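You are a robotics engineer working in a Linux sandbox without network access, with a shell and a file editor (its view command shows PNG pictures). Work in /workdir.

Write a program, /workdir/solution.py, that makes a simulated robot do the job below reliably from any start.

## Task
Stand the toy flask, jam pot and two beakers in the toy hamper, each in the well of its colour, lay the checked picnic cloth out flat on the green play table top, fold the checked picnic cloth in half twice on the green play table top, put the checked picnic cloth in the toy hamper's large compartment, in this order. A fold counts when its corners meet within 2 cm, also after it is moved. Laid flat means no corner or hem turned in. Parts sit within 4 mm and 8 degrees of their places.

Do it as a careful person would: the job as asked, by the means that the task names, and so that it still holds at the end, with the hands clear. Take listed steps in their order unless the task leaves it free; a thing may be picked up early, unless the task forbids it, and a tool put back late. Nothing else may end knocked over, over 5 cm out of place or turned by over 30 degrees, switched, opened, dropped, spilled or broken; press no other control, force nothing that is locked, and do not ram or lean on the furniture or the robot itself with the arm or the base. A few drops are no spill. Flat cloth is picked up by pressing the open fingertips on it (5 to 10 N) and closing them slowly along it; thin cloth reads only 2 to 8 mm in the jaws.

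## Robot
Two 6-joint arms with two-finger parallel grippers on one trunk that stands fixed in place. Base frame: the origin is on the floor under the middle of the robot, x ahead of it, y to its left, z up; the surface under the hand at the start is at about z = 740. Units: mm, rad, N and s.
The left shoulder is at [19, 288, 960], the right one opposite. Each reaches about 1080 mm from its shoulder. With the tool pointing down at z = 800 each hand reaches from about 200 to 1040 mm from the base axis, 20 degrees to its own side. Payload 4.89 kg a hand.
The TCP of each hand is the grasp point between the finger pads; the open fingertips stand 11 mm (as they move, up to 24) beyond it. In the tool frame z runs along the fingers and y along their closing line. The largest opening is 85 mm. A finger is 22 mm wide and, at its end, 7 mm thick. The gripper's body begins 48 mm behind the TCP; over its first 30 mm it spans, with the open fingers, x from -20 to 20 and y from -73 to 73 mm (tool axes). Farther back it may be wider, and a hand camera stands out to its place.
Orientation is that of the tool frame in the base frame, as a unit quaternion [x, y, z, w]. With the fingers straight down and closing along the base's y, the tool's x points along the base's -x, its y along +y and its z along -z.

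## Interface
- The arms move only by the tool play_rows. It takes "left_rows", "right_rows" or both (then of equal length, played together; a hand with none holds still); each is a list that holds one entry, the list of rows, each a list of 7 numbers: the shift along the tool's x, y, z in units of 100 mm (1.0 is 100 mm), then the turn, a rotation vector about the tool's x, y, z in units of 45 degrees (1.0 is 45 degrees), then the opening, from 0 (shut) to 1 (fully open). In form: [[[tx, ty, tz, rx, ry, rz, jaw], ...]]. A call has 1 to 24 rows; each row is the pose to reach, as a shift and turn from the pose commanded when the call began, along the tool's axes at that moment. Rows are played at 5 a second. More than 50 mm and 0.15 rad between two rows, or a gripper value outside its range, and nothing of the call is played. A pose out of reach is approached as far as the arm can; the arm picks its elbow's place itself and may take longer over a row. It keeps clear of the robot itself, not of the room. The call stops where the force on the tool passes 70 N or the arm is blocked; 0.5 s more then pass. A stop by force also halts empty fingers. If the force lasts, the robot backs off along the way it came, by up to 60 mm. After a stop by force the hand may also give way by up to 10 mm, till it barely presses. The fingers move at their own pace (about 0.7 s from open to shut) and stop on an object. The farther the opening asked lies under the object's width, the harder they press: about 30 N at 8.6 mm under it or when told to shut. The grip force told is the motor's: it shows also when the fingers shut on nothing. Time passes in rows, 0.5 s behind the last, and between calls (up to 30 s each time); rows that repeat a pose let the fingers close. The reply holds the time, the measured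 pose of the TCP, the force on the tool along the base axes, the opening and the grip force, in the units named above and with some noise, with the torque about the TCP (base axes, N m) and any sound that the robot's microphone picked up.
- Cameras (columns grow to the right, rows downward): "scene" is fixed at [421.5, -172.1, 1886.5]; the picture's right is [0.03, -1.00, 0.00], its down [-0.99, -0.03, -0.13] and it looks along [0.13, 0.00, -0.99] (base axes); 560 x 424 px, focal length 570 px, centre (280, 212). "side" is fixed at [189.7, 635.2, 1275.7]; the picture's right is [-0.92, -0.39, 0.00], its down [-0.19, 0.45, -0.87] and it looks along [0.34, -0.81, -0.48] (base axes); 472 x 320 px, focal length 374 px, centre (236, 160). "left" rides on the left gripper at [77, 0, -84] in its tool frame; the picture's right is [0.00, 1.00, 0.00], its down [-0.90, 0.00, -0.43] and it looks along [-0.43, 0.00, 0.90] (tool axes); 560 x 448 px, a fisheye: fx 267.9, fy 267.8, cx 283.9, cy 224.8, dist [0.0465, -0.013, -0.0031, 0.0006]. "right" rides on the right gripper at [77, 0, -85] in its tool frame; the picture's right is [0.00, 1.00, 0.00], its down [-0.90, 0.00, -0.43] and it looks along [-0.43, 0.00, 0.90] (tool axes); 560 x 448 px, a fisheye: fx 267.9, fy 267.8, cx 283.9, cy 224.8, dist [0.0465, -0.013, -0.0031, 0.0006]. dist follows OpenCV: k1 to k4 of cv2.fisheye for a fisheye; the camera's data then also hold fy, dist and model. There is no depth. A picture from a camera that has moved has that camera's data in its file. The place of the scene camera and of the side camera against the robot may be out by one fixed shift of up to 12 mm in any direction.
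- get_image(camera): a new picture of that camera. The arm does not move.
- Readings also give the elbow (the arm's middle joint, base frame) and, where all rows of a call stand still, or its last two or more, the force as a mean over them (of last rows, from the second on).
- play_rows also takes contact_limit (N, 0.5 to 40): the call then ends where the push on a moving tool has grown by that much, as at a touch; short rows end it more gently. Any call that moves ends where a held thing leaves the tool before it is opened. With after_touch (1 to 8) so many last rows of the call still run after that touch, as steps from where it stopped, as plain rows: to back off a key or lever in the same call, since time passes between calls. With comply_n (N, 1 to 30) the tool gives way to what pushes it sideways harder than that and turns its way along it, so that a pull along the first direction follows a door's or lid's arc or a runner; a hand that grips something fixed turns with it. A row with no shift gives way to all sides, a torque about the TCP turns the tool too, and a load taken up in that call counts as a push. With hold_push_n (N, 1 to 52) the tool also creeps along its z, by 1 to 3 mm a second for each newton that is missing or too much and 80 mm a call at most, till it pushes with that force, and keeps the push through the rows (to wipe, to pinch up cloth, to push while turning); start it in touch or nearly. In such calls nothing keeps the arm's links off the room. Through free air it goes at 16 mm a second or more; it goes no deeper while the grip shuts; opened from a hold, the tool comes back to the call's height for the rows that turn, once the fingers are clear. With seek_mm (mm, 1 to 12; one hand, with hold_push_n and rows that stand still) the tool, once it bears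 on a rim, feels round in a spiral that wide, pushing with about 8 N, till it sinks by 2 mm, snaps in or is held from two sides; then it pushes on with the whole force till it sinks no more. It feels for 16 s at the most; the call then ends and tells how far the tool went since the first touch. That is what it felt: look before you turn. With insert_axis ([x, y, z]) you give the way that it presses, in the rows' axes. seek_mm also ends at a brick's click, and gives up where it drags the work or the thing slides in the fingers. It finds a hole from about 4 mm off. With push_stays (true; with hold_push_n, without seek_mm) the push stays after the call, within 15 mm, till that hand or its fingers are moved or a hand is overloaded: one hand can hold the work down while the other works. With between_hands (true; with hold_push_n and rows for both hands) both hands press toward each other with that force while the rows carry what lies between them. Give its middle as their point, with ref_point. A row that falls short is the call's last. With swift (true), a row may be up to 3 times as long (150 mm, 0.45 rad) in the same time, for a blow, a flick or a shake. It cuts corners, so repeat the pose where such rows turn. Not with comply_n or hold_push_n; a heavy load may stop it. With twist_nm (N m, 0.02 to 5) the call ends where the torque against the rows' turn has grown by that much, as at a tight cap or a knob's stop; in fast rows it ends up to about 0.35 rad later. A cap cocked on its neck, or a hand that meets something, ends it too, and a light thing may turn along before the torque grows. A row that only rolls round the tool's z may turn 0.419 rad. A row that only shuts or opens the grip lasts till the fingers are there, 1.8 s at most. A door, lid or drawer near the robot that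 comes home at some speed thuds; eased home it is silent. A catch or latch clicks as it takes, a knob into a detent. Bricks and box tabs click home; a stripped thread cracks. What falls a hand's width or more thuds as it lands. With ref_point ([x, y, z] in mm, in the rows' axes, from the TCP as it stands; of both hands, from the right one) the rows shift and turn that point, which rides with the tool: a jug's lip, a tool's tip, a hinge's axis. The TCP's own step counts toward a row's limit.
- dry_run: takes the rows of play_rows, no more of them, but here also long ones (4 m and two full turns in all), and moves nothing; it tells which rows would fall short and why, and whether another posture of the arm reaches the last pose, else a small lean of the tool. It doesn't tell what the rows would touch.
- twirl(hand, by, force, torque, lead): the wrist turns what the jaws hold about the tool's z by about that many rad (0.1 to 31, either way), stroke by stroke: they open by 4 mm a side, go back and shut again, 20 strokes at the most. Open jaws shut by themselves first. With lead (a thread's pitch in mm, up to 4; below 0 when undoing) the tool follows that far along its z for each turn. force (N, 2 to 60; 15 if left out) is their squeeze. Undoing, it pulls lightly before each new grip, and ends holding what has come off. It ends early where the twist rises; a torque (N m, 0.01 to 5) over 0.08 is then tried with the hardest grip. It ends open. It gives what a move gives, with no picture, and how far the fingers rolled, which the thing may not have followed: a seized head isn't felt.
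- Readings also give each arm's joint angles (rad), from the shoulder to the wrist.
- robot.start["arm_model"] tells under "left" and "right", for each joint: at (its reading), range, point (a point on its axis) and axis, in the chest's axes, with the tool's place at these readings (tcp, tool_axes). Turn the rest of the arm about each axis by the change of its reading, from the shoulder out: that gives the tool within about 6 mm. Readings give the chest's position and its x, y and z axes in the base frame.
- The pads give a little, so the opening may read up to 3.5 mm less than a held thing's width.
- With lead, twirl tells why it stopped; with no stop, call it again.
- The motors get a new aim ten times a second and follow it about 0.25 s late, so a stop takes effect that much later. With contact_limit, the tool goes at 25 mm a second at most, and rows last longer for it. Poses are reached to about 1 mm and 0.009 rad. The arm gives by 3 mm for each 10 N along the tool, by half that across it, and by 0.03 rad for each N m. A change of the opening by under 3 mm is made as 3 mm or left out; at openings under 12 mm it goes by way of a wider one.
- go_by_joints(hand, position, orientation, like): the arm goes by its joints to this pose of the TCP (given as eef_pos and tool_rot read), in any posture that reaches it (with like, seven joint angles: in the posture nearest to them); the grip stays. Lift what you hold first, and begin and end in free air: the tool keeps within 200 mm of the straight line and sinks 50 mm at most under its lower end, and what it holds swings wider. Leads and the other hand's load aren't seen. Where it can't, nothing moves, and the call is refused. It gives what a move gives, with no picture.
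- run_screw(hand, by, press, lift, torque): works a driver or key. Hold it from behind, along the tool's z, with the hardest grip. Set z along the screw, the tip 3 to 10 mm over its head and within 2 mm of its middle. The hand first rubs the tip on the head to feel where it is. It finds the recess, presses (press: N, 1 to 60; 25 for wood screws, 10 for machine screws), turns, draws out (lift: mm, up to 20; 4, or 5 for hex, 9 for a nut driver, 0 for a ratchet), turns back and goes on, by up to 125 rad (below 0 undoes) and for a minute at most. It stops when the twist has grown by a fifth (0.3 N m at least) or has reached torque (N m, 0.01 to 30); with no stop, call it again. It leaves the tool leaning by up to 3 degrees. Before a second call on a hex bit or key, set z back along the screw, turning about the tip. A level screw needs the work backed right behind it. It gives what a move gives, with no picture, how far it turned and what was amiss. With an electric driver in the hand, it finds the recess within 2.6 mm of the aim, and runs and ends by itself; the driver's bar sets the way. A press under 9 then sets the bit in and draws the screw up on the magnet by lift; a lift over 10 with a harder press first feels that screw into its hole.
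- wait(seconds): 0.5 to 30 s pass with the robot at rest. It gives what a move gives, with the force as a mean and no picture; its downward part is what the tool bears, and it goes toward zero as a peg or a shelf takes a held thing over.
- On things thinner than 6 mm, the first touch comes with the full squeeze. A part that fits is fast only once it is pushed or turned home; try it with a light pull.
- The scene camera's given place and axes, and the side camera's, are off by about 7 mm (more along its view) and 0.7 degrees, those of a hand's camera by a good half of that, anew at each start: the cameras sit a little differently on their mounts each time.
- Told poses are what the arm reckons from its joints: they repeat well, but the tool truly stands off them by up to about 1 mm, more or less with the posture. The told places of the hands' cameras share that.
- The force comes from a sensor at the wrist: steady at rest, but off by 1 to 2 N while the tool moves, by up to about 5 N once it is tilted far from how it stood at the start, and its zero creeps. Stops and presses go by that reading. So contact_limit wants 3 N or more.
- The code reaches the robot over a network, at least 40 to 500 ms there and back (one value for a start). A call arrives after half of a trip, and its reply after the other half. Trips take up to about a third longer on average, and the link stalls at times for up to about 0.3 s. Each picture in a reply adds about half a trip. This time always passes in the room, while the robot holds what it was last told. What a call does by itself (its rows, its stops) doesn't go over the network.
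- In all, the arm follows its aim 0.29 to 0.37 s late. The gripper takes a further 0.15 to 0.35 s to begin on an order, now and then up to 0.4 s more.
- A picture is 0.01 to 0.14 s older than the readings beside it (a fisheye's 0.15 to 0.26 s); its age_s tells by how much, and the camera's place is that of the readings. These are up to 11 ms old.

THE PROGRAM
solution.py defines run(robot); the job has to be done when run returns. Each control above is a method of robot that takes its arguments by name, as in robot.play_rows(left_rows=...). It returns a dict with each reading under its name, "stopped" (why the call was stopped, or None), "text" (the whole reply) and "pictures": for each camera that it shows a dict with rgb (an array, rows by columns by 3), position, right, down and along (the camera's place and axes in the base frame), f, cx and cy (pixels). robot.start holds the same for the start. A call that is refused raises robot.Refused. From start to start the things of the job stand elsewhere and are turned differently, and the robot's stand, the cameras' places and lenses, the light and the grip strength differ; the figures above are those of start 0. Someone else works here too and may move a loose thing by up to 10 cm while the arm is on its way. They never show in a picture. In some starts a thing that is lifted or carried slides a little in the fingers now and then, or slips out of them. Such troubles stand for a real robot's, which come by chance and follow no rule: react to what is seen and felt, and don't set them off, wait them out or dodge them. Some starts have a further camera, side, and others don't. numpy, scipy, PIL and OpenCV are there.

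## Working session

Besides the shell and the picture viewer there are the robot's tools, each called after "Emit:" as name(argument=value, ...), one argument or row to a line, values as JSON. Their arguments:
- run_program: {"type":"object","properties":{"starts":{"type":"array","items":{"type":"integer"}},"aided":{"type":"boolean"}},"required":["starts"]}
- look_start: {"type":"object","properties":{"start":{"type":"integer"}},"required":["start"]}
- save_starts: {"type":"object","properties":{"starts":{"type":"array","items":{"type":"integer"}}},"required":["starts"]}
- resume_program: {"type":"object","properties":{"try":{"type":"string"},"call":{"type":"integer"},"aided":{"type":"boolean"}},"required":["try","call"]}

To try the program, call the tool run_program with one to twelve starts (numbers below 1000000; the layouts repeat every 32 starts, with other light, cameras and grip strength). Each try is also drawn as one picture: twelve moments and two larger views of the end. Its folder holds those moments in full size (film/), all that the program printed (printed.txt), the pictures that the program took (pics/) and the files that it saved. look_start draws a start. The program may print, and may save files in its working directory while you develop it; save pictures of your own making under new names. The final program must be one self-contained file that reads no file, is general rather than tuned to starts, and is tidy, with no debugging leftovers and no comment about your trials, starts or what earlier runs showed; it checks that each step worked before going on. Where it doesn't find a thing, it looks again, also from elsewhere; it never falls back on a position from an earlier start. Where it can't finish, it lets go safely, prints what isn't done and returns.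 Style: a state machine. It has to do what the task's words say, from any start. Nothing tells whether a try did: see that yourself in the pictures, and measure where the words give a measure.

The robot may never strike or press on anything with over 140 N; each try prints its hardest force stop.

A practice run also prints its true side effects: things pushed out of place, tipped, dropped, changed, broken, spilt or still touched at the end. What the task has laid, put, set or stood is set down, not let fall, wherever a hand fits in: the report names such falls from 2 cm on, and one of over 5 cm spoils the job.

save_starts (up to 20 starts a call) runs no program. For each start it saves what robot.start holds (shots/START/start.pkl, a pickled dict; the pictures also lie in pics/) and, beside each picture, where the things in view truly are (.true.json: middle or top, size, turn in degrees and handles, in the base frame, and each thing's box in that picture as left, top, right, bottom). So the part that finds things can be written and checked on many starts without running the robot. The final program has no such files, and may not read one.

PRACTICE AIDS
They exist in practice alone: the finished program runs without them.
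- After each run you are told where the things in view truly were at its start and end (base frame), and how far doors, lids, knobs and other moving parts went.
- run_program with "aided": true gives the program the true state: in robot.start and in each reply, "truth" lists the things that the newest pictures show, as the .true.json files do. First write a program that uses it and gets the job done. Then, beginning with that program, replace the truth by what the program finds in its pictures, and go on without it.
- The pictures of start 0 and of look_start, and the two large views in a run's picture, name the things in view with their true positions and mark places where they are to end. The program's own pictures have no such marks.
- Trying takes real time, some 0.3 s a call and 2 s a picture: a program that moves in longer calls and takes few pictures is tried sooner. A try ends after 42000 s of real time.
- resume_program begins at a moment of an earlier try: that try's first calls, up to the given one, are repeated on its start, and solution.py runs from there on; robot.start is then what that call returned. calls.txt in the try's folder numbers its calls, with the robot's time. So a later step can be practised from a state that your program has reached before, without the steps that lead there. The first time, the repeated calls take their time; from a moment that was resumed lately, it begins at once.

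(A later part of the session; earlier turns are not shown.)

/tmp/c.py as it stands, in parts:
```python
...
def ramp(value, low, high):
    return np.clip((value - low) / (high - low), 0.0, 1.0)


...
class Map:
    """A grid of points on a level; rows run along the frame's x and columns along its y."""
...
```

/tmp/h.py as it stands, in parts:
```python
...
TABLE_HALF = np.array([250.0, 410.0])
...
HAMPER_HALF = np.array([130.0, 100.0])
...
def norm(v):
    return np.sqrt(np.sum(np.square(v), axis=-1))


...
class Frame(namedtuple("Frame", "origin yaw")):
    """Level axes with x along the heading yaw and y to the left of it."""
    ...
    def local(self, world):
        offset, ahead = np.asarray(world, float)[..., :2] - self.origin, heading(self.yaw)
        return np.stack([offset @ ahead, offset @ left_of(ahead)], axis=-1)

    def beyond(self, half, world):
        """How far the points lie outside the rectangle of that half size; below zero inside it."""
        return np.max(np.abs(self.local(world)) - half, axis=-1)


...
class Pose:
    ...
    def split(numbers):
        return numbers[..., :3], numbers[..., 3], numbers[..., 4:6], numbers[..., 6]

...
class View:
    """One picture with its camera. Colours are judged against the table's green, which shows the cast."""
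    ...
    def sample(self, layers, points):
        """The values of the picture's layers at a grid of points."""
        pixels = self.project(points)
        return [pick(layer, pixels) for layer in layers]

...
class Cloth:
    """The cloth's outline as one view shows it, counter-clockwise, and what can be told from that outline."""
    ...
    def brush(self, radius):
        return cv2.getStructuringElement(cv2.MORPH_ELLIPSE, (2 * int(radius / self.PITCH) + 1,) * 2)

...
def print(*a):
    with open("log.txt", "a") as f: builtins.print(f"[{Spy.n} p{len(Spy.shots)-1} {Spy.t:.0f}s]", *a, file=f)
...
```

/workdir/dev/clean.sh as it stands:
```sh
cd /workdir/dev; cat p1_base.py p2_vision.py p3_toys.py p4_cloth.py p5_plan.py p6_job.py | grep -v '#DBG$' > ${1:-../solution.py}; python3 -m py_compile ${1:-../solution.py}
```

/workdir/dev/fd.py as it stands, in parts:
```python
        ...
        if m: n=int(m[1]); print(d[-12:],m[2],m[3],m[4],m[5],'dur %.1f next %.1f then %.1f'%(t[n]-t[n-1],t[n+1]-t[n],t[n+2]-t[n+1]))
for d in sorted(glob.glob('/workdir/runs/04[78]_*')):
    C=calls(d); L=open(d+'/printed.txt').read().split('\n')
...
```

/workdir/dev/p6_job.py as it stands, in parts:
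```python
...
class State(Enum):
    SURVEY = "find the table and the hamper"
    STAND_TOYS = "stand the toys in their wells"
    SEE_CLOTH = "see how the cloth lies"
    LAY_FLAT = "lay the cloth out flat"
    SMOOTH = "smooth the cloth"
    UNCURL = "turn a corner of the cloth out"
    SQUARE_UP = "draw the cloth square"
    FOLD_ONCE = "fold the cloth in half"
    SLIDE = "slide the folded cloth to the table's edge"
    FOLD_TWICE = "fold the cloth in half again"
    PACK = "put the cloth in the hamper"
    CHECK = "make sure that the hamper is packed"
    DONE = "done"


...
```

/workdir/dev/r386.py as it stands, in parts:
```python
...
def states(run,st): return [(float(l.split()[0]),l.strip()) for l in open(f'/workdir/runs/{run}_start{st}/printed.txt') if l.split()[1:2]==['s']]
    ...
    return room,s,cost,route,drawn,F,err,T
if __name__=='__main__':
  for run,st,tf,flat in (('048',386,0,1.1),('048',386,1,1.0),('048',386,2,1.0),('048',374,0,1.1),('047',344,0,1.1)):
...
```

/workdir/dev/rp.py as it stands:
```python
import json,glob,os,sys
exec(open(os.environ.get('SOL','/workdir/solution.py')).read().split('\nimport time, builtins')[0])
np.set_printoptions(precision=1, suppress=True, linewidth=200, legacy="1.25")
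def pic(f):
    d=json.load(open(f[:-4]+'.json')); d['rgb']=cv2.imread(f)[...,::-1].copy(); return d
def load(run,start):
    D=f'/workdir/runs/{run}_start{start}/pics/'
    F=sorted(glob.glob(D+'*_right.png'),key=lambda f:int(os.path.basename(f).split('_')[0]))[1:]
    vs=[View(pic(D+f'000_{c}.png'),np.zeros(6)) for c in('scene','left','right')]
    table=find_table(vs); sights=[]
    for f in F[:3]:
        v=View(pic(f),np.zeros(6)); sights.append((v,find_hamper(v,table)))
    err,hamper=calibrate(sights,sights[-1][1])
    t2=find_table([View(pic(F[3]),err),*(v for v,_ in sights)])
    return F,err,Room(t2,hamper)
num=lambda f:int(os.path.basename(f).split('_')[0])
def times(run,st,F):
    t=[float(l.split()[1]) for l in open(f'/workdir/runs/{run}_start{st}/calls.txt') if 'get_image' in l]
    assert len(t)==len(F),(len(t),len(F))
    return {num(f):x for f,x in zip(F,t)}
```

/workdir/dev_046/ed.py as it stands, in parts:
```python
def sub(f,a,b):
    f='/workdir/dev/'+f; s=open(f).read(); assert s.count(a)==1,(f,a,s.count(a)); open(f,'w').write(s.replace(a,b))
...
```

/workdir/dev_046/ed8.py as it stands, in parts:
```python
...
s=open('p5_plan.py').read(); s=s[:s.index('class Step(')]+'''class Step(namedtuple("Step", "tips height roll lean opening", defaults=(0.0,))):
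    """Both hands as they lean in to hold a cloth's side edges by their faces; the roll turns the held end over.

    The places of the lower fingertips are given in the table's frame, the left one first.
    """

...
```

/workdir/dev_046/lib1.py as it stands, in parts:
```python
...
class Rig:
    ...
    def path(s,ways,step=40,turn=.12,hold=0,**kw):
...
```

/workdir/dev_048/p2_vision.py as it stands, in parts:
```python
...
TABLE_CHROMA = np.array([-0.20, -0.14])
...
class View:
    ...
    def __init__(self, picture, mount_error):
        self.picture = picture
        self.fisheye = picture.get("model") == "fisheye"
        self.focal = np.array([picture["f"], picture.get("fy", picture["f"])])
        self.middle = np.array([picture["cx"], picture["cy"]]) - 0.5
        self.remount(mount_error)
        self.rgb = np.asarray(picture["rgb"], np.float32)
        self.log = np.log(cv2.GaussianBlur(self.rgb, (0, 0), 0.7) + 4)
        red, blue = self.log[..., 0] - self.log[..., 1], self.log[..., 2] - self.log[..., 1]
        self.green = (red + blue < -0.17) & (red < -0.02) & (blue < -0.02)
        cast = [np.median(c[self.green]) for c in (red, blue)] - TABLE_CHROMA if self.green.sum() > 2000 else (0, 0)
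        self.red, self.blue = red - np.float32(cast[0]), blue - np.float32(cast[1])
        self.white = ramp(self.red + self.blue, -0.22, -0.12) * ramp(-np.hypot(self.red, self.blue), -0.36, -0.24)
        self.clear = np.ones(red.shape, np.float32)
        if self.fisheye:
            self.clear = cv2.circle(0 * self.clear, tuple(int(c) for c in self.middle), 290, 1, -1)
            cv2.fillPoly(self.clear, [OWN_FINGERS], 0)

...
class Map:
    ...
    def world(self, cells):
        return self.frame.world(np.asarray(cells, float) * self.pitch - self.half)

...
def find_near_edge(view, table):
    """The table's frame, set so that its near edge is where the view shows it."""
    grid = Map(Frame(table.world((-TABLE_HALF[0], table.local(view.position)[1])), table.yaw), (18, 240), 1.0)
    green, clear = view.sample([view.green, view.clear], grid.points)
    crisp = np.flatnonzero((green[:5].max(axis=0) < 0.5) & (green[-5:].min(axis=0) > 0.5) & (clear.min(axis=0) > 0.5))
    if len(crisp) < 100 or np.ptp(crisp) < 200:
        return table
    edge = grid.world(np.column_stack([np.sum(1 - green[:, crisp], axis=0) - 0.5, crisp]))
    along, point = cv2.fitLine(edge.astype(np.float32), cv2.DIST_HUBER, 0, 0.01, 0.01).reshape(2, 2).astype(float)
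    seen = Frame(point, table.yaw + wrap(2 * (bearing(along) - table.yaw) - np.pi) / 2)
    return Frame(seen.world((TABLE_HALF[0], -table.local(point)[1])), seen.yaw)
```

View /workdir/dev/m.png

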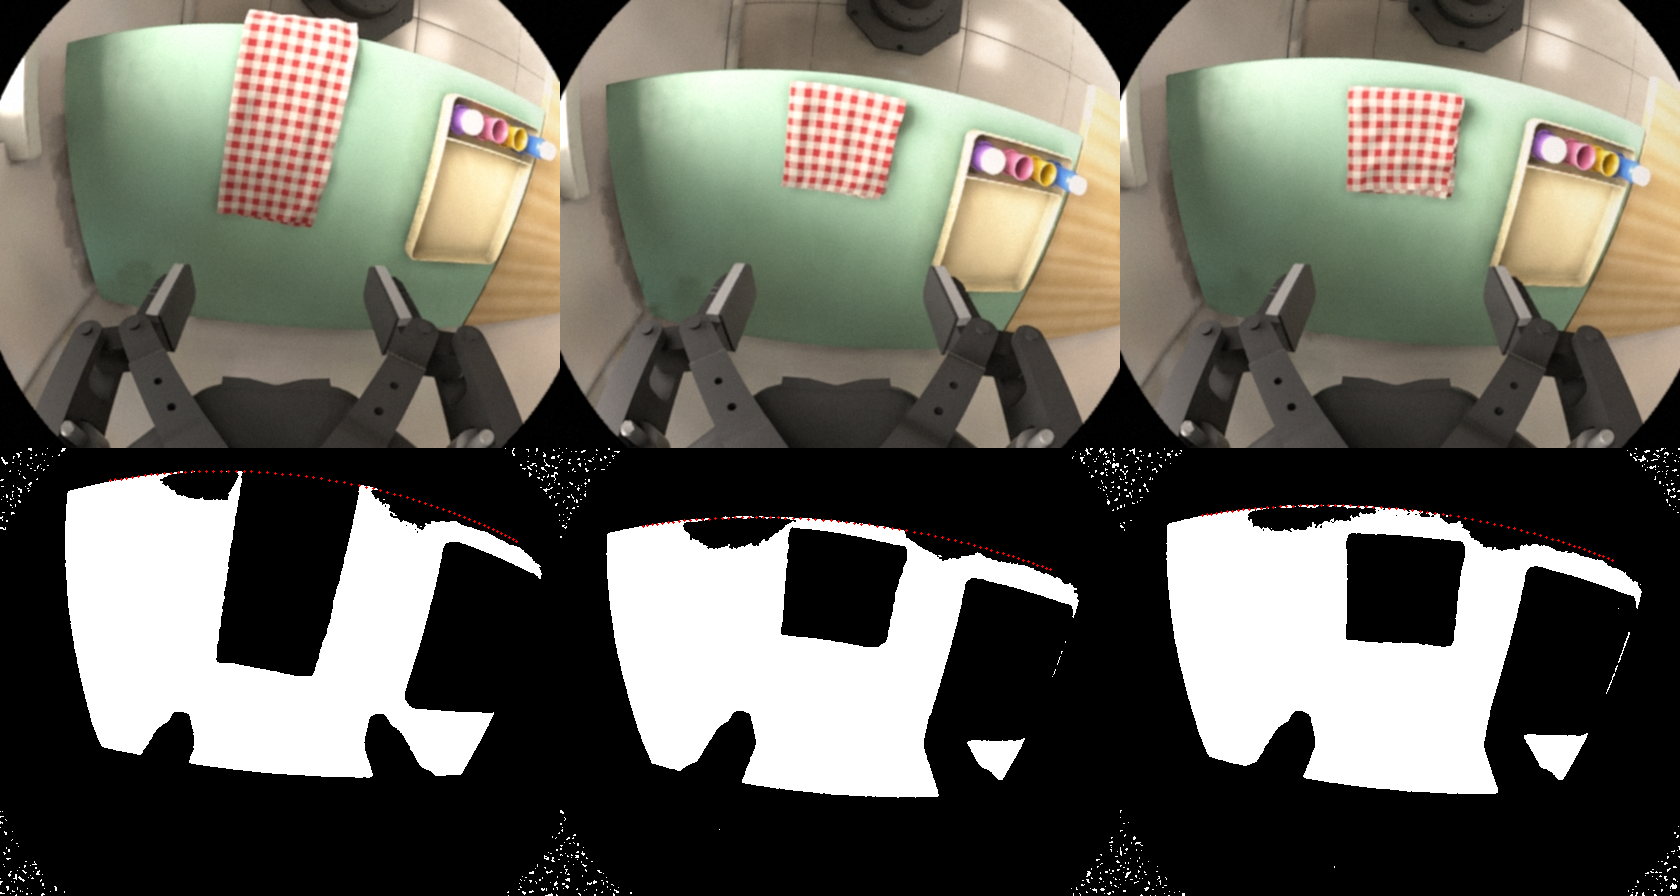

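```bash
cd /workdir/dev; cat p4_cloth.py; nproc
```

```text
# ---------------------------------------------------------------------------------------- the cloth

Corner = namedtuple("Corner", "index point sides angle sureness")


class Cloth:
    """The cloth's outline as one view shows it, counter-clockwise, and what can be told from that outline."""

    PITCH = 1.25

    def __init__(self, view, table, hamper, z=TABLE_Z + 2):
        self.view, self.z = view, z
        self.grid = grid = Map(table, TABLE_HALF + 60, self.PITCH, z)
        red, straw, green, clear, self.shade = view.sample(
            [view.colour("red"), view.colour("straw"), view.green, view.clear, view.red], grid.points)
        checks = cv2.morphologyEx((red * clear > 0.5).astype(np.uint8), cv2.MORPH_OPEN, self.brush(2))
        body = cv2.morphologyEx(checks, cv2.MORPH_CLOSE, self.brush(13))
        body = self.largest(cv2.morphologyEx(body, cv2.MORPH_OPEN, self.brush(4)))
        # The pale checks along the outline can be told only from the table's green and the hamper's straw.
        near = cv2.dilate(body, self.brush(16))
        ground = (green > 0.5) | ((straw > 0.5) & (hamper.beyond(HAMPER_HALF, grid.points) < 20) & (body == 0))
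        doubtful = cv2.dilate(cv2.erode((1 - near) & ~ground, self.brush(4)), self.brush(18))
        on_table = Frame(table.world((-5, 0)), table.yaw).beyond(TABLE_HALF - (7, 12), grid.points) < 0
        mask = (body | near & (on_table | 1 - doubtful)) & ~ground & (clear > 0.5)
        self.mask = self.largest(cv2.morphologyEx(mask, cv2.MORPH_OPEN, self.brush(2)))
        self.share = float(self.mask.sum()) * (self.PITCH / CLOTH_SIDE) ** 2
        self.seen = self.share > 0.04
        if not self.seen:
            return
        self.whole = clear[cv2.dilate(self.mask, self.brush(5)) > 0].min() > 0.5
        contour = cv2.findContours(self.mask, cv2.RETR_EXTERNAL, cv2.CHAIN_APPROX_NONE)[0][0][:, 0, ::-1]
        self.outline = spaced(grid.world(contour), 1.05)
        self.centre = grid.world(np.argwhere(self.mask).mean(axis=0))
        inner = cv2.erode(self.mask, self.brush(2)) > 0
        self.spots, self.whiteness = grid.points[inner][:, :2], np.exp(-self.shade[inner])

    def brush(self, radius):
        return cv2.getStructuringElement(cv2.MORPH_ELLIPSE, (2 * int(radius / self.PITCH) + 1,) * 2)

    @staticmethod
    def largest(mask):
        contours = cv2.findContours(mask, cv2.RETR_EXTERNAL, cv2.CHAIN_APPROX_SIMPLE)[0]
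        return cv2.drawContours(0 * mask, sorted(contours, key=cv2.contourArea)[-1:], -1, 1, -1)

    def depth(self, point):
        """How far inside the outline the point lies."""
        return cv2.pointPolygonTest(self.outline.astype(np.float32), tuple(map(float, point[:2])), True)

    def has_moved(self, view):
        """Whether the view shows checks where the cloth wasn't."""
        red, = view.sample([view.colour("red")], self.grid.points)
        near = norm(self.grid.points - view.position) < 240
        stray = near & (red > 0.5) & (cv2.dilate(self.mask, self.brush(12)) == 0)
        return stray.sum() * self.PITCH ** 2 > 700

    def slid(self, view, corners, expected):
        """How far two neighbouring corners have slid, going by the outline next to them; else the expected shift."""
        middle, outline = corners.mean(axis=0), self.outline[::3]
        near = norm(outline - middle) < 125
        inward = left_of(unit(np.roll(outline, -2, axis=0) - np.roll(outline, 2, axis=0)))[near]
        green = cv2.GaussianBlur(view.sample([view.green], self.grid.points)[0], (0, 0), 1.5)
        shifts = Map(Frame(expected, 0.0), (30, 30), 1.5).points[..., :2].reshape(-1, 1, 2)
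        best = (0.15, expected + 0 * corners)
        for swing in np.arange(-0.12, 0.121, 0.02):
            inner, outer = (pick(green, self.grid.cells(
                middle + shifts + rotated(outline[near] + way * inward - middle, swing))[..., ::-1]) for way in (2, -2))
            scores = np.mean(outer - inner, axis=1) - 0.3 * abs(swing)
            if scores.max() > best[0]:
                best = (scores.max(), middle + shifts[scores.argmax()] + rotated(corners - middle, swing) - corners)
        print("slid %.2f" % best[0], best[1].round(1).tolist())  #DBG
        return best[1]

    def bulge(self, other, inset):
        """How far the cloth rises above its lower parts, counting what lies that far inside its outline.

        A spot's height is the level at which the other view agrees best with this one.
        """
        def blurred(layer, width=2.5):
            return cv2.GaussianBlur(layer, (0, 0), width)

        points, scores = Map(Frame(self.centre, 0.0), (180, 180), 2.0).points, []
        for level in self.z + np.arange(-8, 40):
            shades = (view.sample([view.red], at(points, level))[0] for view in (self.view, other))
            one, two = (shade - blurred(shade, 6) for shade in shades)
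            scores.append(blurred(one * two) / np.sqrt(blurred(one * one) * blurred(two * two) + 1e-5))
        inside = pick(cv2.erode(self.mask, self.brush(inset)), self.grid.cells(points)[..., ::-1]) > 0.5
        heights = np.argmax(scores, axis=0)[inside & (np.max(scores, axis=0) > 0.75)]
        return np.ptp(np.percentile(heights, (15, 99.5))) if heights.size else 0.0

    def hem_likeness(self, points, direction):
        """1 where the checks run along the direction, as they do at a hem; -1 where they cross it diagonally."""
        near = norm(self.spots - points.mean(axis=0)) < 24
        spots, whiteness = self.spots[near], self.whiteness[near]
        if len(spots) < 50:
            return 0.0
        angles = np.linspace(0, np.pi, 36, endpoint=False)
        waves = np.exp(2j * np.pi / CHECK_PERIOD * spots @ heading(bearing(direction) + angles).T)
        power = np.abs((whiteness - whiteness.mean()) @ waves) ** 4
        return float(power @ np.cos(4 * angles) / power.sum())

    def corner_at(self, index):
        """The outline's corner at that point, with how surely it is one of the cloth's own four."""
        runs = [self.outline[(index + way * np.arange(5, 40)) % len(self.outline)] for way in (-1, 1)]
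        sides = np.array([unit(np.polyfit(np.arange(len(run)), run, 1)[0]) for run in runs])
        angle = np.arccos(np.clip(sides[0] @ sides[1], -1, 1))
        point = self.outline[index]
        if 0.6 < angle < 2.2:
            sharp = crossing([run.mean(axis=0) for run in runs], sides)
            point = sharp if norm(sharp - point) < 7 else point
        hems = np.mean([self.hem_likeness(run, side) for run, side in zip(runs, sides)])
        return Corner(index, point, sides, angle, ramp(abs(angle - np.pi / 2), 0.5, 0.2) * ramp(hems, 0.0, 0.65))

    @cached_property
    def corners(self):
        outline = self.outline
        bend = wrap(bearing(np.roll(outline, -22, axis=0) - outline) - bearing(outline - np.roll(outline, 22, axis=0)))
        bend = np.mean([np.roll(bend, shift) for shift in range(-3, 4)], axis=0)
        corners = []
        while bend.max() > 0.5:
            corners.append(self.corner_at(int(bend.argmax())))
            bend[(corners[-1].index + np.arange(-24, 25)) % len(bend)] = 0
        return corners

    def hem_between(self, one, other):
        """How surely the outline from one corner on to the other is a straight hem."""
        run = np.roll(self.outline, -one.index, axis=0)[:(other.index - one.index) % len(self.outline)]
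        straight = ramp(np.abs((run - one.point) @ left_of(unit(other.point - one.point))).max(), 50, 22)
        if not straight:
            return 0.0
        hems = [self.hem_likeness(part, part[-1] - part[0]) for part in np.array_split(run, 7)[1:-1]]
        return straight * ramp(np.mean(hems), -0.1, 0.6)

    def shoulders(self):
        """The outline's length, and its widest point on either side of that line with the farther end and the width."""
        points = self.outline[::4]
        lengths = norm(points[:, None] - points)
        ends = [self.corner_at(4 * index) for index in np.unravel_index(lengths.argmax(), lengths.shape)]
        beside = (self.outline - ends[0].point) @ left_of(unit(ends[1].point - ends[0].point))
        apex = max(ends, key=lambda end: norm(end.point - self.centre))
        away = np.abs(norm(self.outline - apex.point) - 1.07 * CLOTH_SIDE)
        widest = [int(np.argmax(way * beside - 0.5 * away)) for way in (1, -1)]
        return lengths.max(), [(apex, self.corner_at(index), abs(beside[index])) for index in widest]

    @cached_property
    def box(self):
        """The corners of the four-sided figure that fits the outline, in order round it."""
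        box = cv2.boxPoints(cv2.minAreaRect(self.outline.astype(np.float32))).astype(float)
        for _ in range(2):
            ends = np.roll(box, -1, axis=0)
            aims = np.linspace(box, ends, 41, axis=1)[:, 3:-3]
            runs = self.outline[norm(aims[:, :, None] - self.outline).argmin(axis=-1)].astype(np.float32)
            lines = np.array([cv2.fitLine(run, cv2.DIST_HUBER, 0, 0.01, 0.01)[:, 0] for run in runs], float)
            if np.abs(np.sum(lines[:, :2] * unit(ends - box), axis=-1)).min() > 0.95:
                box = np.array([crossing(pair[:, 2:], pair[:, :2]) for pair in (lines[[i - 1, i]] for i in range(4))])
        return box

    @property
    def sides(self):
        """The lengths of the box's sides; each runs from the corner of its number to the next."""
        return norm(np.roll(self.box, -1, axis=0) - self.box)

    def stripes_along(self, side):
        """Points at even steps just inside that side of the box, and how much cloth the stripes count up to each."""
        start, end = self.box[side], self.box[(side + 1) % 4]
        frame = Frame(start, bearing(end - start))
        inward = np.sign(frame.local(self.centre)[1])
        local = np.stack(np.meshgrid(np.arange(-20, norm(end - start) + 20), inward * np.arange(10.0, 31.0)), axis=-1)
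        points = frame.world(local)
        points = points[:, pick(self.mask, self.grid.cells(points)[..., ::-1]).mean(axis=0) > 0.5]
        shade, steps = pick(self.shade, self.grid.cells(points)[..., ::-1]).mean(axis=0), np.arange(points.shape[1])
        waves = (shade - gaussian_filter1d(shade, 12)) * np.exp(-2j * np.pi * steps / CHECK_PERIOD)
        phases = np.angle(gaussian_filter1d(waves, 7, mode="constant"))[np.clip(steps, 12, len(steps) - 13)]
        ahead = np.unwrap(phases) * CHECK_PERIOD / (2 * np.pi)
        return points[0] - 10 * inward * left_of(heading(frame.yaw)), steps + ahead - ahead[0]

    @cached_property
    def middles(self):
        """The point of each side of the box that has as much cloth before it as behind it, wrinkles included."""
        return np.array([points[np.abs(counted - counted[-1] / 2).argmin()]
                         for points, counted in map(self.stripes_along, range(4))])

    @cached_property
    def tips(self):
        """The points of the outline that reach farthest into the box's corners."""
        return self.outline[np.argmax(self.outline @ (self.box - self.box.mean(axis=0)).T, axis=0)]

    @property
    def diagonals(self):
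        """The lengths from the first two tips to the opposite ones."""
        return norm(self.tips[:2] - self.tips[2:])

    def disorder(self, index):
        """How badly, from 0 to 1, the checks at that corner of the box match the ones a period farther in."""
        axes, steps = unit(self.box[[index - 3, index - 1]] - self.box[index]), np.arange(6.0, 50.0)
        points = self.box[index] + np.stack(np.meshgrid(steps, steps), axis=-1) @ axes
        shade, = self.view.sample([self.view.red], at(points, self.z))
        return 1 - cv2.matchTemplate(shade[16:, 16:], shade[:20, :20], cv2.TM_CCOEFF_NORMED).max()

    @property
    def unevenness(self):
        """How far the outline and the box stray from each other at the most."""
        distances = norm(np.vstack([self.box, spaced(self.box, 2.0)])[:, None] - self.outline)
        return max(distances.min(axis=0).max(), distances.min(axis=1).max())


def crossing(points, directions):
    """Where two lines meet."""
    normals = left_of(directions)
    return np.linalg.solve(normals, np.sum(normals * points, axis=-1))
2
```

```bash
cd /workdir/dev; cat > cs.py <<'E'
exec(open('r386.py').read().split("if __name__")[0])
import pickle
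L={(500,-117):[24],(500,83):[2,22,28],(600,-17):[30,31],(600,83):[0,8,10,13,18,19,27],(650,-167):[14],(650,33):[3,23,25,26],(650,83):[16,21],(700,-17):[12],(700,83):[9,17,29],(750,-17):[5],(750,33):[1,6,11],(750,83):[20],(800,83):[4,7],(850,33):[15]}
H={s:k for k,v in L.items() for s in v}
out={}
for d in sorted(glob.glob('/workdir/runs/04[78]_*')):
    run,st=os.path.basename(d).split('_start'); st=int(st)
    F,err,room=load(run,st); T=times(run,st,F); S=states(run,st); hx,hy=H[st%32]
    true=Frame(np.array([hx+75.,hy-268]),0.)
    sel=[]
    for t,l in S:
        if any(w in l for w in('slide','fold the','put the','lay the','smooth')):
            c=[f for f in F if abs(T[num(f)]-t)<.7]
            if c: sel.append((c[-1],l[l.index('s ')+3:][:22]))
    out[run,st]=(err,room.table,room.hamper,true,sel)
pickle.dump({k:(e,tuple(a),tuple(b),tuple(c),s) for k,(e,a,b,c,s) in out.items()},open('/tmp/sel.pkl','wb'))
E
time python3 cs.py; cat > cs2.py <<'E'
exec(open('rp.py').read())
import pickle
for (run,st),(err,tab,ham,true,sel) in pickle.load(open('/tmp/sel.pkl','rb')).items():
    true=Frame(*true); ham=Frame(*ham); R=[]
    pk=[s for s in sel if 'slide' in s[1]][:2]+[s for s in sel if 'smooth' in s[1]][:1]
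    for f,l in pk:
        v=View(pic(f),err); c=Cloth(v,true,ham); raw=v.log[...,0]-v.log[...,1]; rb=v.log[...,2]-v.log[...,1]
        r,b,cl=v.sample([v.red,v.blue,v.clear],c.grid.points); loc=true.local(c.grid.points)
        near=(norm(c.grid.points-v.position)<520)&(cl>.99)
        inner=cv2.erode(c.mask,c.brush(6))>0
        tb=near&(true.beyond(TABLE_HALF-8,c.grid.points)<0)&(cv2.dilate(c.mask,c.brush(8))==0)&(ham.beyond(HAMPER_HALF+45,c.grid.points)>0)
        fl=near&(loc[...,0]<-258)&(cv2.dilate(c.mask,c.brush(8))==0)
        R.append([np.median(raw-v.red),np.median(rb-v.blue),np.percentile(r[inner],1),np.median(b[inner&(r<np.percentile(r[inner],10))]),np.percentile(r[tb],99),np.percentile(b[tb],99),np.percentile((r+b)[tb],99)+np.median(raw-v.red)+np.median(rb-v.blue),np.percentile(r[fl],5) if fl.any() else 9])
    if R: print(st,'cast %3d %3d  white r %3d b %3d  table99 r %3d b %3d rawsum %3d floor5 r %3d'%tuple(np.median(R,axis=0)*100))
E
python3 cs2.py
```

```text
320 cast   4   0  white r   3 b  -5  table99 r -13 b  -7 rawsum -18 floor5 r   0
323 cast   2  -1  white r   3 b  -5  table99 r -12 b  -9 rawsum -20 floor5 r   0
326 cast  -3   3  white r   4 b  -5  table99 r -12 b  -9 rawsum -23 floor5 r   2
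329 cast   0   0  white r   4 b  -6  table99 r -15 b -10 rawsum -26 floor5 r   2
332 cast   5  -9  white r   4 b  -5  table99 r -14 b -11 rawsum -30 floor5 r  -1
335 cast   7  -3  white r   4 b  -6  table99 r -14 b -11 rawsum -23 floor5 r   0
338 cast   6  -8  white r   3 b  -4  table99 r -17 b  -8 rawsum -30 floor5 r  -5
344 cast   3  -2  white r   4 b  -5  table99 r -14 b  -9 rawsum -22 floor5 r   3
347 cast   8  -8  white r  -2 b  -5  table99 r -16 b  -7 rawsum -28 floor5 r  -4
350 cast   7  -8  white r   2 b  -5  table99 r -15 b  -8 rawsum -24 floor5 r   0
353 cast   3  -6  white r   4 b  -5  table99 r -13 b -10 rawsum -28 floor5 r   1
356 cast  -2   0  white r   5 b  -5  table99 r -16 b -10 rawsum -28 floor5 r   3
359 cast   3  -2  white r   4 b  -5  table99 r -17 b -11 rawsum -29 floor5 r   2
362 cast   1   0  white r   4 b  -6  table99 r -16 b -10 rawsum -27 floor5 r   0
365 cast   4  -3  white r   2 b  -6  table99 r -17 b -10 rawsum -27 floor5 r  -2
368 cast   1  -3  white r   3 b  -5  table99 r -15 b -10 rawsum -27 floor5 r   0
371 cast   4  -6  white r   3 b  -3  table99 r -10 b  -1 rawsum -13 floor5 r   0
374 cast   0   0  white r   4 b  -5  table99 r -15 b -10 rawsum -25 floor5 r 900
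377 cast   3   1  white r   3 b  -5  table99 r -17 b -10 rawsum -24 floor5 r  -2
380 cast   1  -3  white r   5 b  -6  table99 r -13 b -10 rawsum -26 floor5 r 900
383 cast   0  -3  white r   6 b  -8  table99 r -15 b  -9 rawsum -31 floor5 r   0
386 cast   6  -3  white r   4 b  -6  table99 r -17 b -11 rawsum -25 floor5 r 900
389 cast   0  -1  white r   5 b  -4  table99 r -12 b  -9 rawsum -23 floor5 r   3
real	0m25.940s
user	0m25.253s
sys	0m3.176s
```

```bash
cd /workdir/dev; cp -r /workdir/dev_048 /tmp/dev_048_copy; python3 - <<'E'
from ed import *
sub('p2_vision.py','''        cast = [np.median(c[self.green]) for c in (red, blue)] - TABLE_CHROMA if self.green.sum() > 2000 else (0, 0)
        self.red, self.blue = red - np.float32(cast[0]), blue - np.float32(cast[1])
''','''        self.red, self.blue, brightness = red, blue, self.log[..., 1]
        if self.green.sum() > 2000:
            cast = np.float32([np.median(layer[self.green]) for layer in (red, blue)] - TABLE_CHROMA)
            self.red, self.blue = red - cast[0], blue - cast[1]
            sheen = (self.red < -0.075) & (self.blue < 0.03) & (brightness > np.median(brightness[self.green]))
            self.green |= sheen
''')
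E
sh clean.sh /tmp/c.py; cat > cs3.py <<'E'
import sys
exec(open('rp.py').read())
import pickle
out={}
for (run,st),(err,tab,ham,true,sel) in pickle.load(open('/tmp/sel.pkl','rb')).items():
    true=Frame(*true); ham=Frame(*ham); tab=Frame(*tab); R=[]
    for f,l in sel[:70] if st!=371 else sel:
        v=View(pic(f),err); new=find_near_edge(v,tab); same=new is tab; tab=new; c=Cloth(v,tab,ham)
        e=true.local(tab.world([(-250,-80),(-250,80)]))[:,0]+250
        R.append([same,*e,c.share,c.unevenness if c.seen else 0, *np.sort(c.sides if c.seen else np.zeros(4)), 'slide' in l or 'again' in l or 'put' in l or 'half' in l])
    out[st]=np.array(R,float)
pickle.dump(out,open(sys.argv[1],'wb'))
E
(SOL=/workdir/solution.py python3 cs3.py /tmp/o_old.pkl &  SOL=/tmp/c.py python3 cs3.py /tmp/o_new.pkl; wait); cat > cs4.py <<'E'
import pickle,numpy as np,sys
A,B=(pickle.load(open(f,'rb')) for f in sys.argv[1:3])
for st in A:
    a,b=A[st],B[st]
    if not len(a): continue
    m=a[:,-1]>0; big=a[:,3]>.9
    s=lambda r:'same %2d%% edge %5.1f [%5.1f %5.1f] skew %4.1f'%(100*r[:,0].mean(),np.median(r[:,1:3]),r[:,1:3].min(),r[:,1:3].max(),np.abs(r[:,1]-r[:,2]).max())
    print(st,len(a),s(a),'|',s(b),'| dshare %.4f max %.3f dunev %.1f'%(np.median((b-a)[big,3]) if big.any() else 0,np.abs(b-a)[:,3].max(),np.abs(b-a)[m,4].max() if m.any() else 0))
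E
python3 cs4.py /tmp/o_old.pkl /tmp/o_new.pkl
```

```text
320 11 same 27% edge   1.5 [ -4.3   3.0] skew  5.6 | same 27% edge   0.3 [ -3.5   1.1] skew  3.4 | dshare -0.0057 max 0.006 dunev 1.2
323 13 same 23% edge   1.9 [  0.0   2.5] skew  0.5 | same 23% edge   1.8 [  0.0   2.4] skew  0.4 | dshare -0.0000 max 0.000 dunev 1.0
326 70 same 22% edge  -1.0 [ -5.0   1.0] skew  1.5 | same 22% edge  -1.0 [ -5.0   1.0] skew  1.5 | dshare -0.0000 max 0.000 dunev 0.9
329 45 same 15% edge  -0.8 [ -5.0   0.2] skew  1.3 | same 15% edge  -0.9 [ -5.0   0.1] skew  1.1 | dshare -0.0001 max 0.001 dunev 0.6
332 31 same 12% edge  -1.4 [ -3.0   0.4] skew  1.3 | same 12% edge  -1.5 [ -3.1   0.4] skew  1.3 | dshare -0.0000 max 0.000 dunev 0.4
335 70 same  2% edge   0.2 [ -0.8   1.6] skew  1.5 | same  2% edge  -0.4 [ -1.4   0.6] skew  0.8 | dshare -0.0032 max 0.007 dunev 0.0
338 14 same 28% edge  -0.6 [ -1.2   0.7] skew  0.4 | same 28% edge  -0.8 [ -1.8   0.2] skew  0.7 | dshare -0.0006 max 0.001 dunev 0.5
344 70 same 48% edge  -0.8 [ -3.3   1.9] skew  2.2 | same 48% edge  -0.8 [ -3.3   1.8] skew  2.2 | dshare -0.0012 max 0.002 dunev 1.9
347 22 same 18% edge   0.7 [ -5.0   2.2] skew  5.1 | same 22% edge   0.1 [ -0.7   0.9] skew  0.7 | dshare -0.0062 max 0.010 dunev 4.6
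350 47 same 31% edge   0.7 [ -0.3   2.0] skew  0.5 | same 31% edge   0.5 [ -0.3   1.8] skew  0.5 | dshare -0.0023 max 0.004 dunev 1.4
353 13 same  7% edge  -0.8 [ -2.2  -0.2] skew  1.3 | same  7% edge  -0.8 [ -2.1  -0.2] skew  1.2 | dshare -0.0001 max 0.000 dunev 0.6
356 14 same 14% edge   0.8 [  0.0   1.7] skew  0.6 | same 14% edge   0.8 [  0.0   1.7] skew  0.6 | dshare 0.0000 max 0.000 dunev 0.1
359 12 same 25% edge   0.2 [ -0.5   1.3] skew  0.6 | same 25% edge   0.2 [ -0.5   1.1] skew  0.6 | dshare -0.0001 max 0.000 dunev 0.4
362 20 same 20% edge   0.2 [ -0.8   1.5] skew  0.9 | same 20% edge   0.1 [ -0.8   1.2] skew  0.8 | dshare -0.0000 max 0.000 dunev 0.7
365 31 same 25% edge   1.5 [  0.0   2.6] skew  1.5 | same 25% edge   1.3 [  0.0   1.9] skew  0.8 | dshare -0.0004 max 0.001 dunev 1.5
368 14 same 14% edge  -0.1 [ -1.3   1.5] skew  1.3 | same 14% edge  -0.1 [ -1.3   1.3] skew  1.2 | dshare 0.0000 max 0.000 dunev 0.7
371 169 same 31% edge   1.7 [-13.2  33.2] skew 15.4 | same 23% edge  -1.3 [-15.0   5.3] skew 10.3 | dshare -0.0017 max 0.027 dunev 11.7
374 18 same 77% edge   1.1 [  0.0   1.7] skew  0.5 | same 77% edge   1.2 [  0.0   1.5] skew  0.4 | dshare -0.0003 max 0.001 dunev 1.3
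377 36 same 13% edge   2.1 [ -0.1   3.0] skew  2.2 | same 13% edge   1.7 [ -0.3   2.9] skew  2.4 | dshare -0.0025 max 0.007 dunev 1.4
380 29 same 89% edge   0.0 [ -2.1   0.6] skew  1.1 | same 89% edge   0.0 [ -2.1   0.1] skew  0.8 | dshare 0.0000 max 0.001 dunev 0.1
383 20 same 20% edge  -1.4 [ -6.6   0.0] skew  3.6 | same 20% edge  -1.4 [ -6.6   0.0] skew  3.6 | dshare 0.0000 max 0.000 dunev 0.1
386 70 same 92% edge  -1.6 [ -1.6   0.1] skew  0.2 | same 92% edge  -1.6 [ -1.6   0.0] skew  0.2 | dshare -0.0014 max 0.003 dunev 0.9
389 55 same 20% edge   1.3 [  0.3   2.2] skew  1.3 | same 20% edge   1.3 [  0.3   2.2] skew  1.3 | dshare 0.0000 max 0.000 dunev 0.0
```

```bash
cd /workdir/dev; python3 - <<'E'
import pickle,numpy as np
np.set_printoptions(precision=1,suppress=True,linewidth=200)
A,B=(pickle.load(open(f,'rb')) for f in ('/tmp/o_old.pkl','/tmp/o_new.pkl'))
sel={k[1]:v[-1] for k,v in pickle.load(open('/tmp/sel.pkl','rb')).items()}
for st in A:
    if len(A[st]):
        i=[i for i,(f,l) in enumerate(sel[st][:len(A[st])]) if l.startswith('fold the cloth in half') ]
        i=[k for k in i if A[st][k,3]>.9]
        print(st,'old',(A[st][i,3]*1000).round().astype(int),'new',(B[st][i,3]*1000).round().astype(int))
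for st in (371,326,383,320):
  for k,r in enumerate(B[st]):
    if np.abs(r[1:3]).max()>4 and not r[0]: print(st,k,sel[st][k][0][-14:],sel[st][k][1],r[:3])
E
```

```text
320 old [1031] new [1026]
323 old [1015] new [1015]
326 old [1007 1010  997 1003] new [1007 1010  997 1003]
329 old [1034 1011] new [1034 1011]
332 old [1024 1033] new [1025 1033]
335 old [] new []
338 old [1009] new [1009]
344 old [1030 1026 1025] new [1030 1024 1023]
347 old [1061] new [1054]
350 old [1043] new [1042]
353 old [1021] new [1021]
356 old [1028] new [1028]
359 old [1021] new [1021]
362 old [1041] new [1041]
365 old [1040 1045] new [1039 1044]
368 old [1012] new [1013]
371 old [1037 1028 1032 1034 1024 1034 1006 1017 1018 1029 1027 1025] new [1037 1024 1030 1033 1023 1033 1003 1015 1015 1027 1023 1023]
374 old [1030] new [1029]
377 old [1042 1026] new [1037 1025]
380 old [1005] new [1005]
383 old [1028] new [1028]
386 old [1042 1042 1049 1018] new [1041 1041 1047 1017]
389 old [1016] new [1016]
371 1 /095_right.png lay the cloth out flat [ 0.  -4.6 -0.9]
371 11 /229_right.png smooth the cloth [ 0.  -5.3 -1.1]
371 28 /493_right.png lay the cloth out flat [  0.  -10.   -2.1]
371 31 /548_right.png smooth the cloth [ 0.  -9.2 -2.8]
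371 44 /706_right.png smooth the cloth [ 0.  -8.8 -2.4]
371 45 /711_right.png lay the cloth out flat [  0.  -10.7  -3.1]
371 47 /750_right.png fold the cloth in half [  0.  -15.   -4.7]
371 58 /867_right.png lay the cloth out flat [ 0.  -4.3 -2.8]
371 68 1035_right.png smooth the cloth [  0.  -10.3  -3. ]
371 81 1180_right.png smooth the cloth [  0.  -11.1  -2.9]
371 159 2147_right.png smooth the cloth [ 0.  -9.7 -2.8]
371 161 2184_right.png fold the cloth in half [  0.  -12.4  -3.3]
371 166 2233_right.png slide the folded cloth [0.  2.  5.3]
383 8 /184_right.png smooth the cloth [ 0.  -6.6 -3.1]
383 9 /192_right.png smooth the cloth [ 0.  -5.5 -2.9]
```

```bash
cd /workdir/dev; cat > cs5.py <<'E'
exec(open('rp.py').read())
import pickle
R=[]
for (run,st),(err,tab,ham,true,sel) in pickle.load(open('/tmp/sel.pkl','rb')).items():
    true=Frame(*true); table=Frame(*tab)
    for f,l in sel[:40] if st!=371 else sel:
        view=View(pic(f),err)
        grid = Map(Frame(table.world((-TABLE_HALF[0], table.local(view.position)[1])), table.yaw), (18, 240), 1.0)
        green, clear = view.sample([view.green, view.clear], grid.points)
        crisp = np.flatnonzero((green[:5].max(axis=0) < 0.5) & (green[-5:].min(axis=0) > 0.5) & (clear.min(axis=0) > 0.5))
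        if len(crisp) < 100 or np.ptp(crisp) < 200: continue
        edge = grid.world(np.column_stack([np.sum(1 - green[:, crisp], axis=0) - 0.5, crisp]))
        new=find_near_edge(view,table); e=true.local(new.world([(-250,-80),(-250,80)]))[:,0]+250
        res=np.abs(new.local(edge)[:,0]+250); y=table.local(edge)[:,1]
        R.append([st,num(f),len(crisp),y.min(),y.max(),np.median(res),np.percentile(res,90),table.local(view.position)[0]+250,view.position[2]-740,*e,any(w in l for w in('slide','put','again'))])
R=np.array(R); np.save('/tmp/R.npy',R)
bad=np.abs(R[:,9:11]).max(axis=1)>3
print(len(R)); print(R[bad])
print(np.percentile(R[~bad],[1,10,50,90,99],axis=0))
E
SOL=/tmp/c.py python3 cs5.py
```

```text
539
[[ 320.   142.   241.  -269.9  210.1    0.7    1.9  157.8  441.4   -3.6   -0.     0. ]
 [ 332.   116.   481.  -198.6  281.4    0.4    0.7  126.4  438.5   -3.    -2.3    0. ]
 [ 344.    73.   333.  -398.3   81.7    0.6    1.4  160.   445.4   -1.1   -3.3    0. ]
 [ 371.    95.   379.   -95.2  282.8    0.9    6.   127.9  446.4   -4.6   -0.9    0. ]
 [ 371.   493.   251.  -282.5  197.5    2.2    7.   159.3  446.1   -5.    -1.1    0. ]
 [ 371.   573.   189.    -3.6  212.4    1.     3.   161.6  446.1  -10.2   -2.9    0. ]
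 [ 371.   750.   216.  -261.2  218.8    1.4    4.3  161.7  445.5   -8.1   -2.2    0. ]
 [ 371.   867.   159.    23.   410.     0.4    1.1  159.8  446.4   -3.9   -2.5    0. ]
 [ 371.  1035.   274.  -268.6  211.4    2.5    5.   158.7  446.5   -4.6   -1.3    0. ]
 [ 371.  1180.   179.   -10.9  201.1    1.1    2.6  161.6  446.2  -10.4   -2.5    0. ]
 [ 371.  1204.   176.    11.2  214.2    1.2    2.6  161.5  445.3  -10.9   -3.3    0. ]
 [ 371.  1472.   357.  -278.9  201.1    3.7    7.9  137.1  447.2    0.2    3.3    0. ]
 [ 371.  2147.   251.  -276.2  203.8    1.4    3.4  157.8  447.2   -7.8   -2.4    0. ]
 [ 371.  2184.   206.  -265.2  214.8    1.2    2.6  159.9  445.7  -10.    -2.8    0. ]
 [ 371.  2233.   123.  -274.1  205.9    1.9    7.1   96.5  366.3    2.     5.2    1. ]
 [ 383.   184.   210.    11.7  220.7    0.9    1.9  161.8  442.8   -6.4   -3.     0. ]]
[[ 320.    94.   178.1 -332.3  146.2    0.3    0.6   32.7  354.9   -2.5   -2.3    0. ]
 [ 329.   147.2  269.2 -293.6  186.2    0.3    0.8   61.8  362.7   -2.    -1.4    0. ]
 [ 362.   340.   458.  -265.   214.8    0.5    1.3  122.8  436.2   -0.6   -0.1    0. ]
 [ 383.  1587.8  481.  -214.5  255.9    1.     4.   150.5  446.1    1.4    1.5    1. ]
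 [ 389.  2147.5  481.  -130.5  307.9    2.5    5.6  161.3  448.     2.5    2.2    1. ]]
```

```bash
cd /workdir/dev; python3 - <<'E'
from ed import *
sub('p2_vision.py','''    """The table's frame, set so that its near edge is where the view shows it."""''','''    """The table's frame, set toward where the view shows its near edge; the more of it shows, the more it counts."""''')
sub('p2_vision.py','''    return Frame(seen.world((TABLE_HALF[0], -table.local(point)[1])), seen.yaw)''','''    trust, middle = ramp(len(crisp), 100, 300) ** 2, seen.world((TABLE_HALF[0], -table.local(point)[1]))
    return Frame(table.origin + trust * (middle - table.origin), table.yaw + trust * (seen.yaw - table.yaw))''')
E
sh clean.sh /tmp/c.py; SOL=/tmp/c.py python3 cs3.py /tmp/o_new2.pkl; python3 - <<'E'
import pickle,numpy as np
np.set_printoptions(precision=1,suppress=True,linewidth=200)
A,B,C=(pickle.load(open(f,'rb')) for f in ('/tmp/o_old.pkl','/tmp/o_new.pkl','/tmp/o_new2.pkl'))
sel={k[1]:v[-1] for k,v in pickle.load(open('/tmp/sel.pkl','rb')).items()}
for st in A:
    i=[i for i,(f,l) in enumerate(sel[st][:len(A[st])]) if l.startswith(('slide','put')) or l.startswith('fold') and A[st][i,3]<.7]
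    if i: print(st,len(i),' | '.join('%5.1f %5.1f all %5.1f'%(X[st][i,1:3].min(),X[st][i,1:3].max(),np.abs(X[st][:,1:3]).max()) for X in (A,B,C)))
E
```

```text
320 6  -3.1   3.0 all   4.3 |  -0.5   1.1 all   3.5 |  -0.4   1.1 all   1.7
323 6   0.8   2.4 all   2.5 |   0.8   2.2 all   2.4 |   0.8   2.2 all   2.4
326 14  -1.9  -0.0 all   5.0 |  -1.9  -0.1 all   5.0 |  -1.9  -0.1 all   5.0
329 9  -1.4   0.1 all   5.0 |  -1.4  -0.1 all   5.0 |  -1.4  -0.1 all   5.0
332 6  -2.2  -1.0 all   3.0 |  -2.2  -1.1 all   3.1 |  -2.2  -1.1 all   3.1
338 6  -0.9   0.7 all   1.2 |  -1.1   0.2 all   1.8 |  -1.2   0.2 all   1.7
344 12  -1.9  -0.1 all   3.3 |  -1.9  -0.1 all   3.3 |  -1.9  -0.1 all   3.3
347 6  -0.0   1.8 all   5.0 |  -0.2   0.9 all   0.9 |  -0.3   0.9 all   0.9
350 7  -0.3   1.2 all   2.0 |  -0.3   0.7 all   1.8 |  -0.3   0.8 all   1.8
353 5  -1.2  -0.2 all   2.2 |  -1.2  -0.2 all   2.1 |  -1.2  -0.2 all   1.7
356 6   0.2   1.7 all   1.7 |   0.2   1.7 all   1.7 |   0.2   1.7 all   1.7
359 6  -0.5   1.3 all   1.3 |  -0.5   1.1 all   1.1 |  -0.5   1.1 all   1.1
362 6   0.0   1.5 all   1.5 |  -0.0   1.2 all   1.2 |  -0.0   1.2 all   1.2
365 9   0.4   2.6 all   2.6 |   0.4   1.9 all   1.9 |   0.4   1.9 all   1.9
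368 6  -1.0   1.5 all   1.5 |  -1.0   1.3 all   1.3 |  -1.0   1.3 all   1.3
371 62 -12.8  33.2 all  33.2 | -15.0   5.3 all  15.0 |  -8.5   1.7 all   8.5
374 5   0.5   1.7 all   1.7 |   0.3   1.5 all   1.5 |   0.3   1.5 all   1.5
377 8   0.3   2.4 all   3.0 |   0.1   2.6 all   2.9 |   0.1   2.7 all   2.9
380 3  -0.5   0.6 all   2.1 |  -0.7   0.1 all   2.1 |  -0.7   0.1 all   2.1
383 5  -1.8  -0.5 all   6.6 |  -1.8  -0.5 all   6.6 |  -2.1  -0.5 all   2.9
386 14  -1.6   0.1 all   1.6 |  -1.6   0.0 all   1.6 |  -1.6   0.0 all   1.6
389 6   0.6   2.0 all   2.2 |   0.6   2.0 all   2.2 |   0.6   2.0 all   2.0
```

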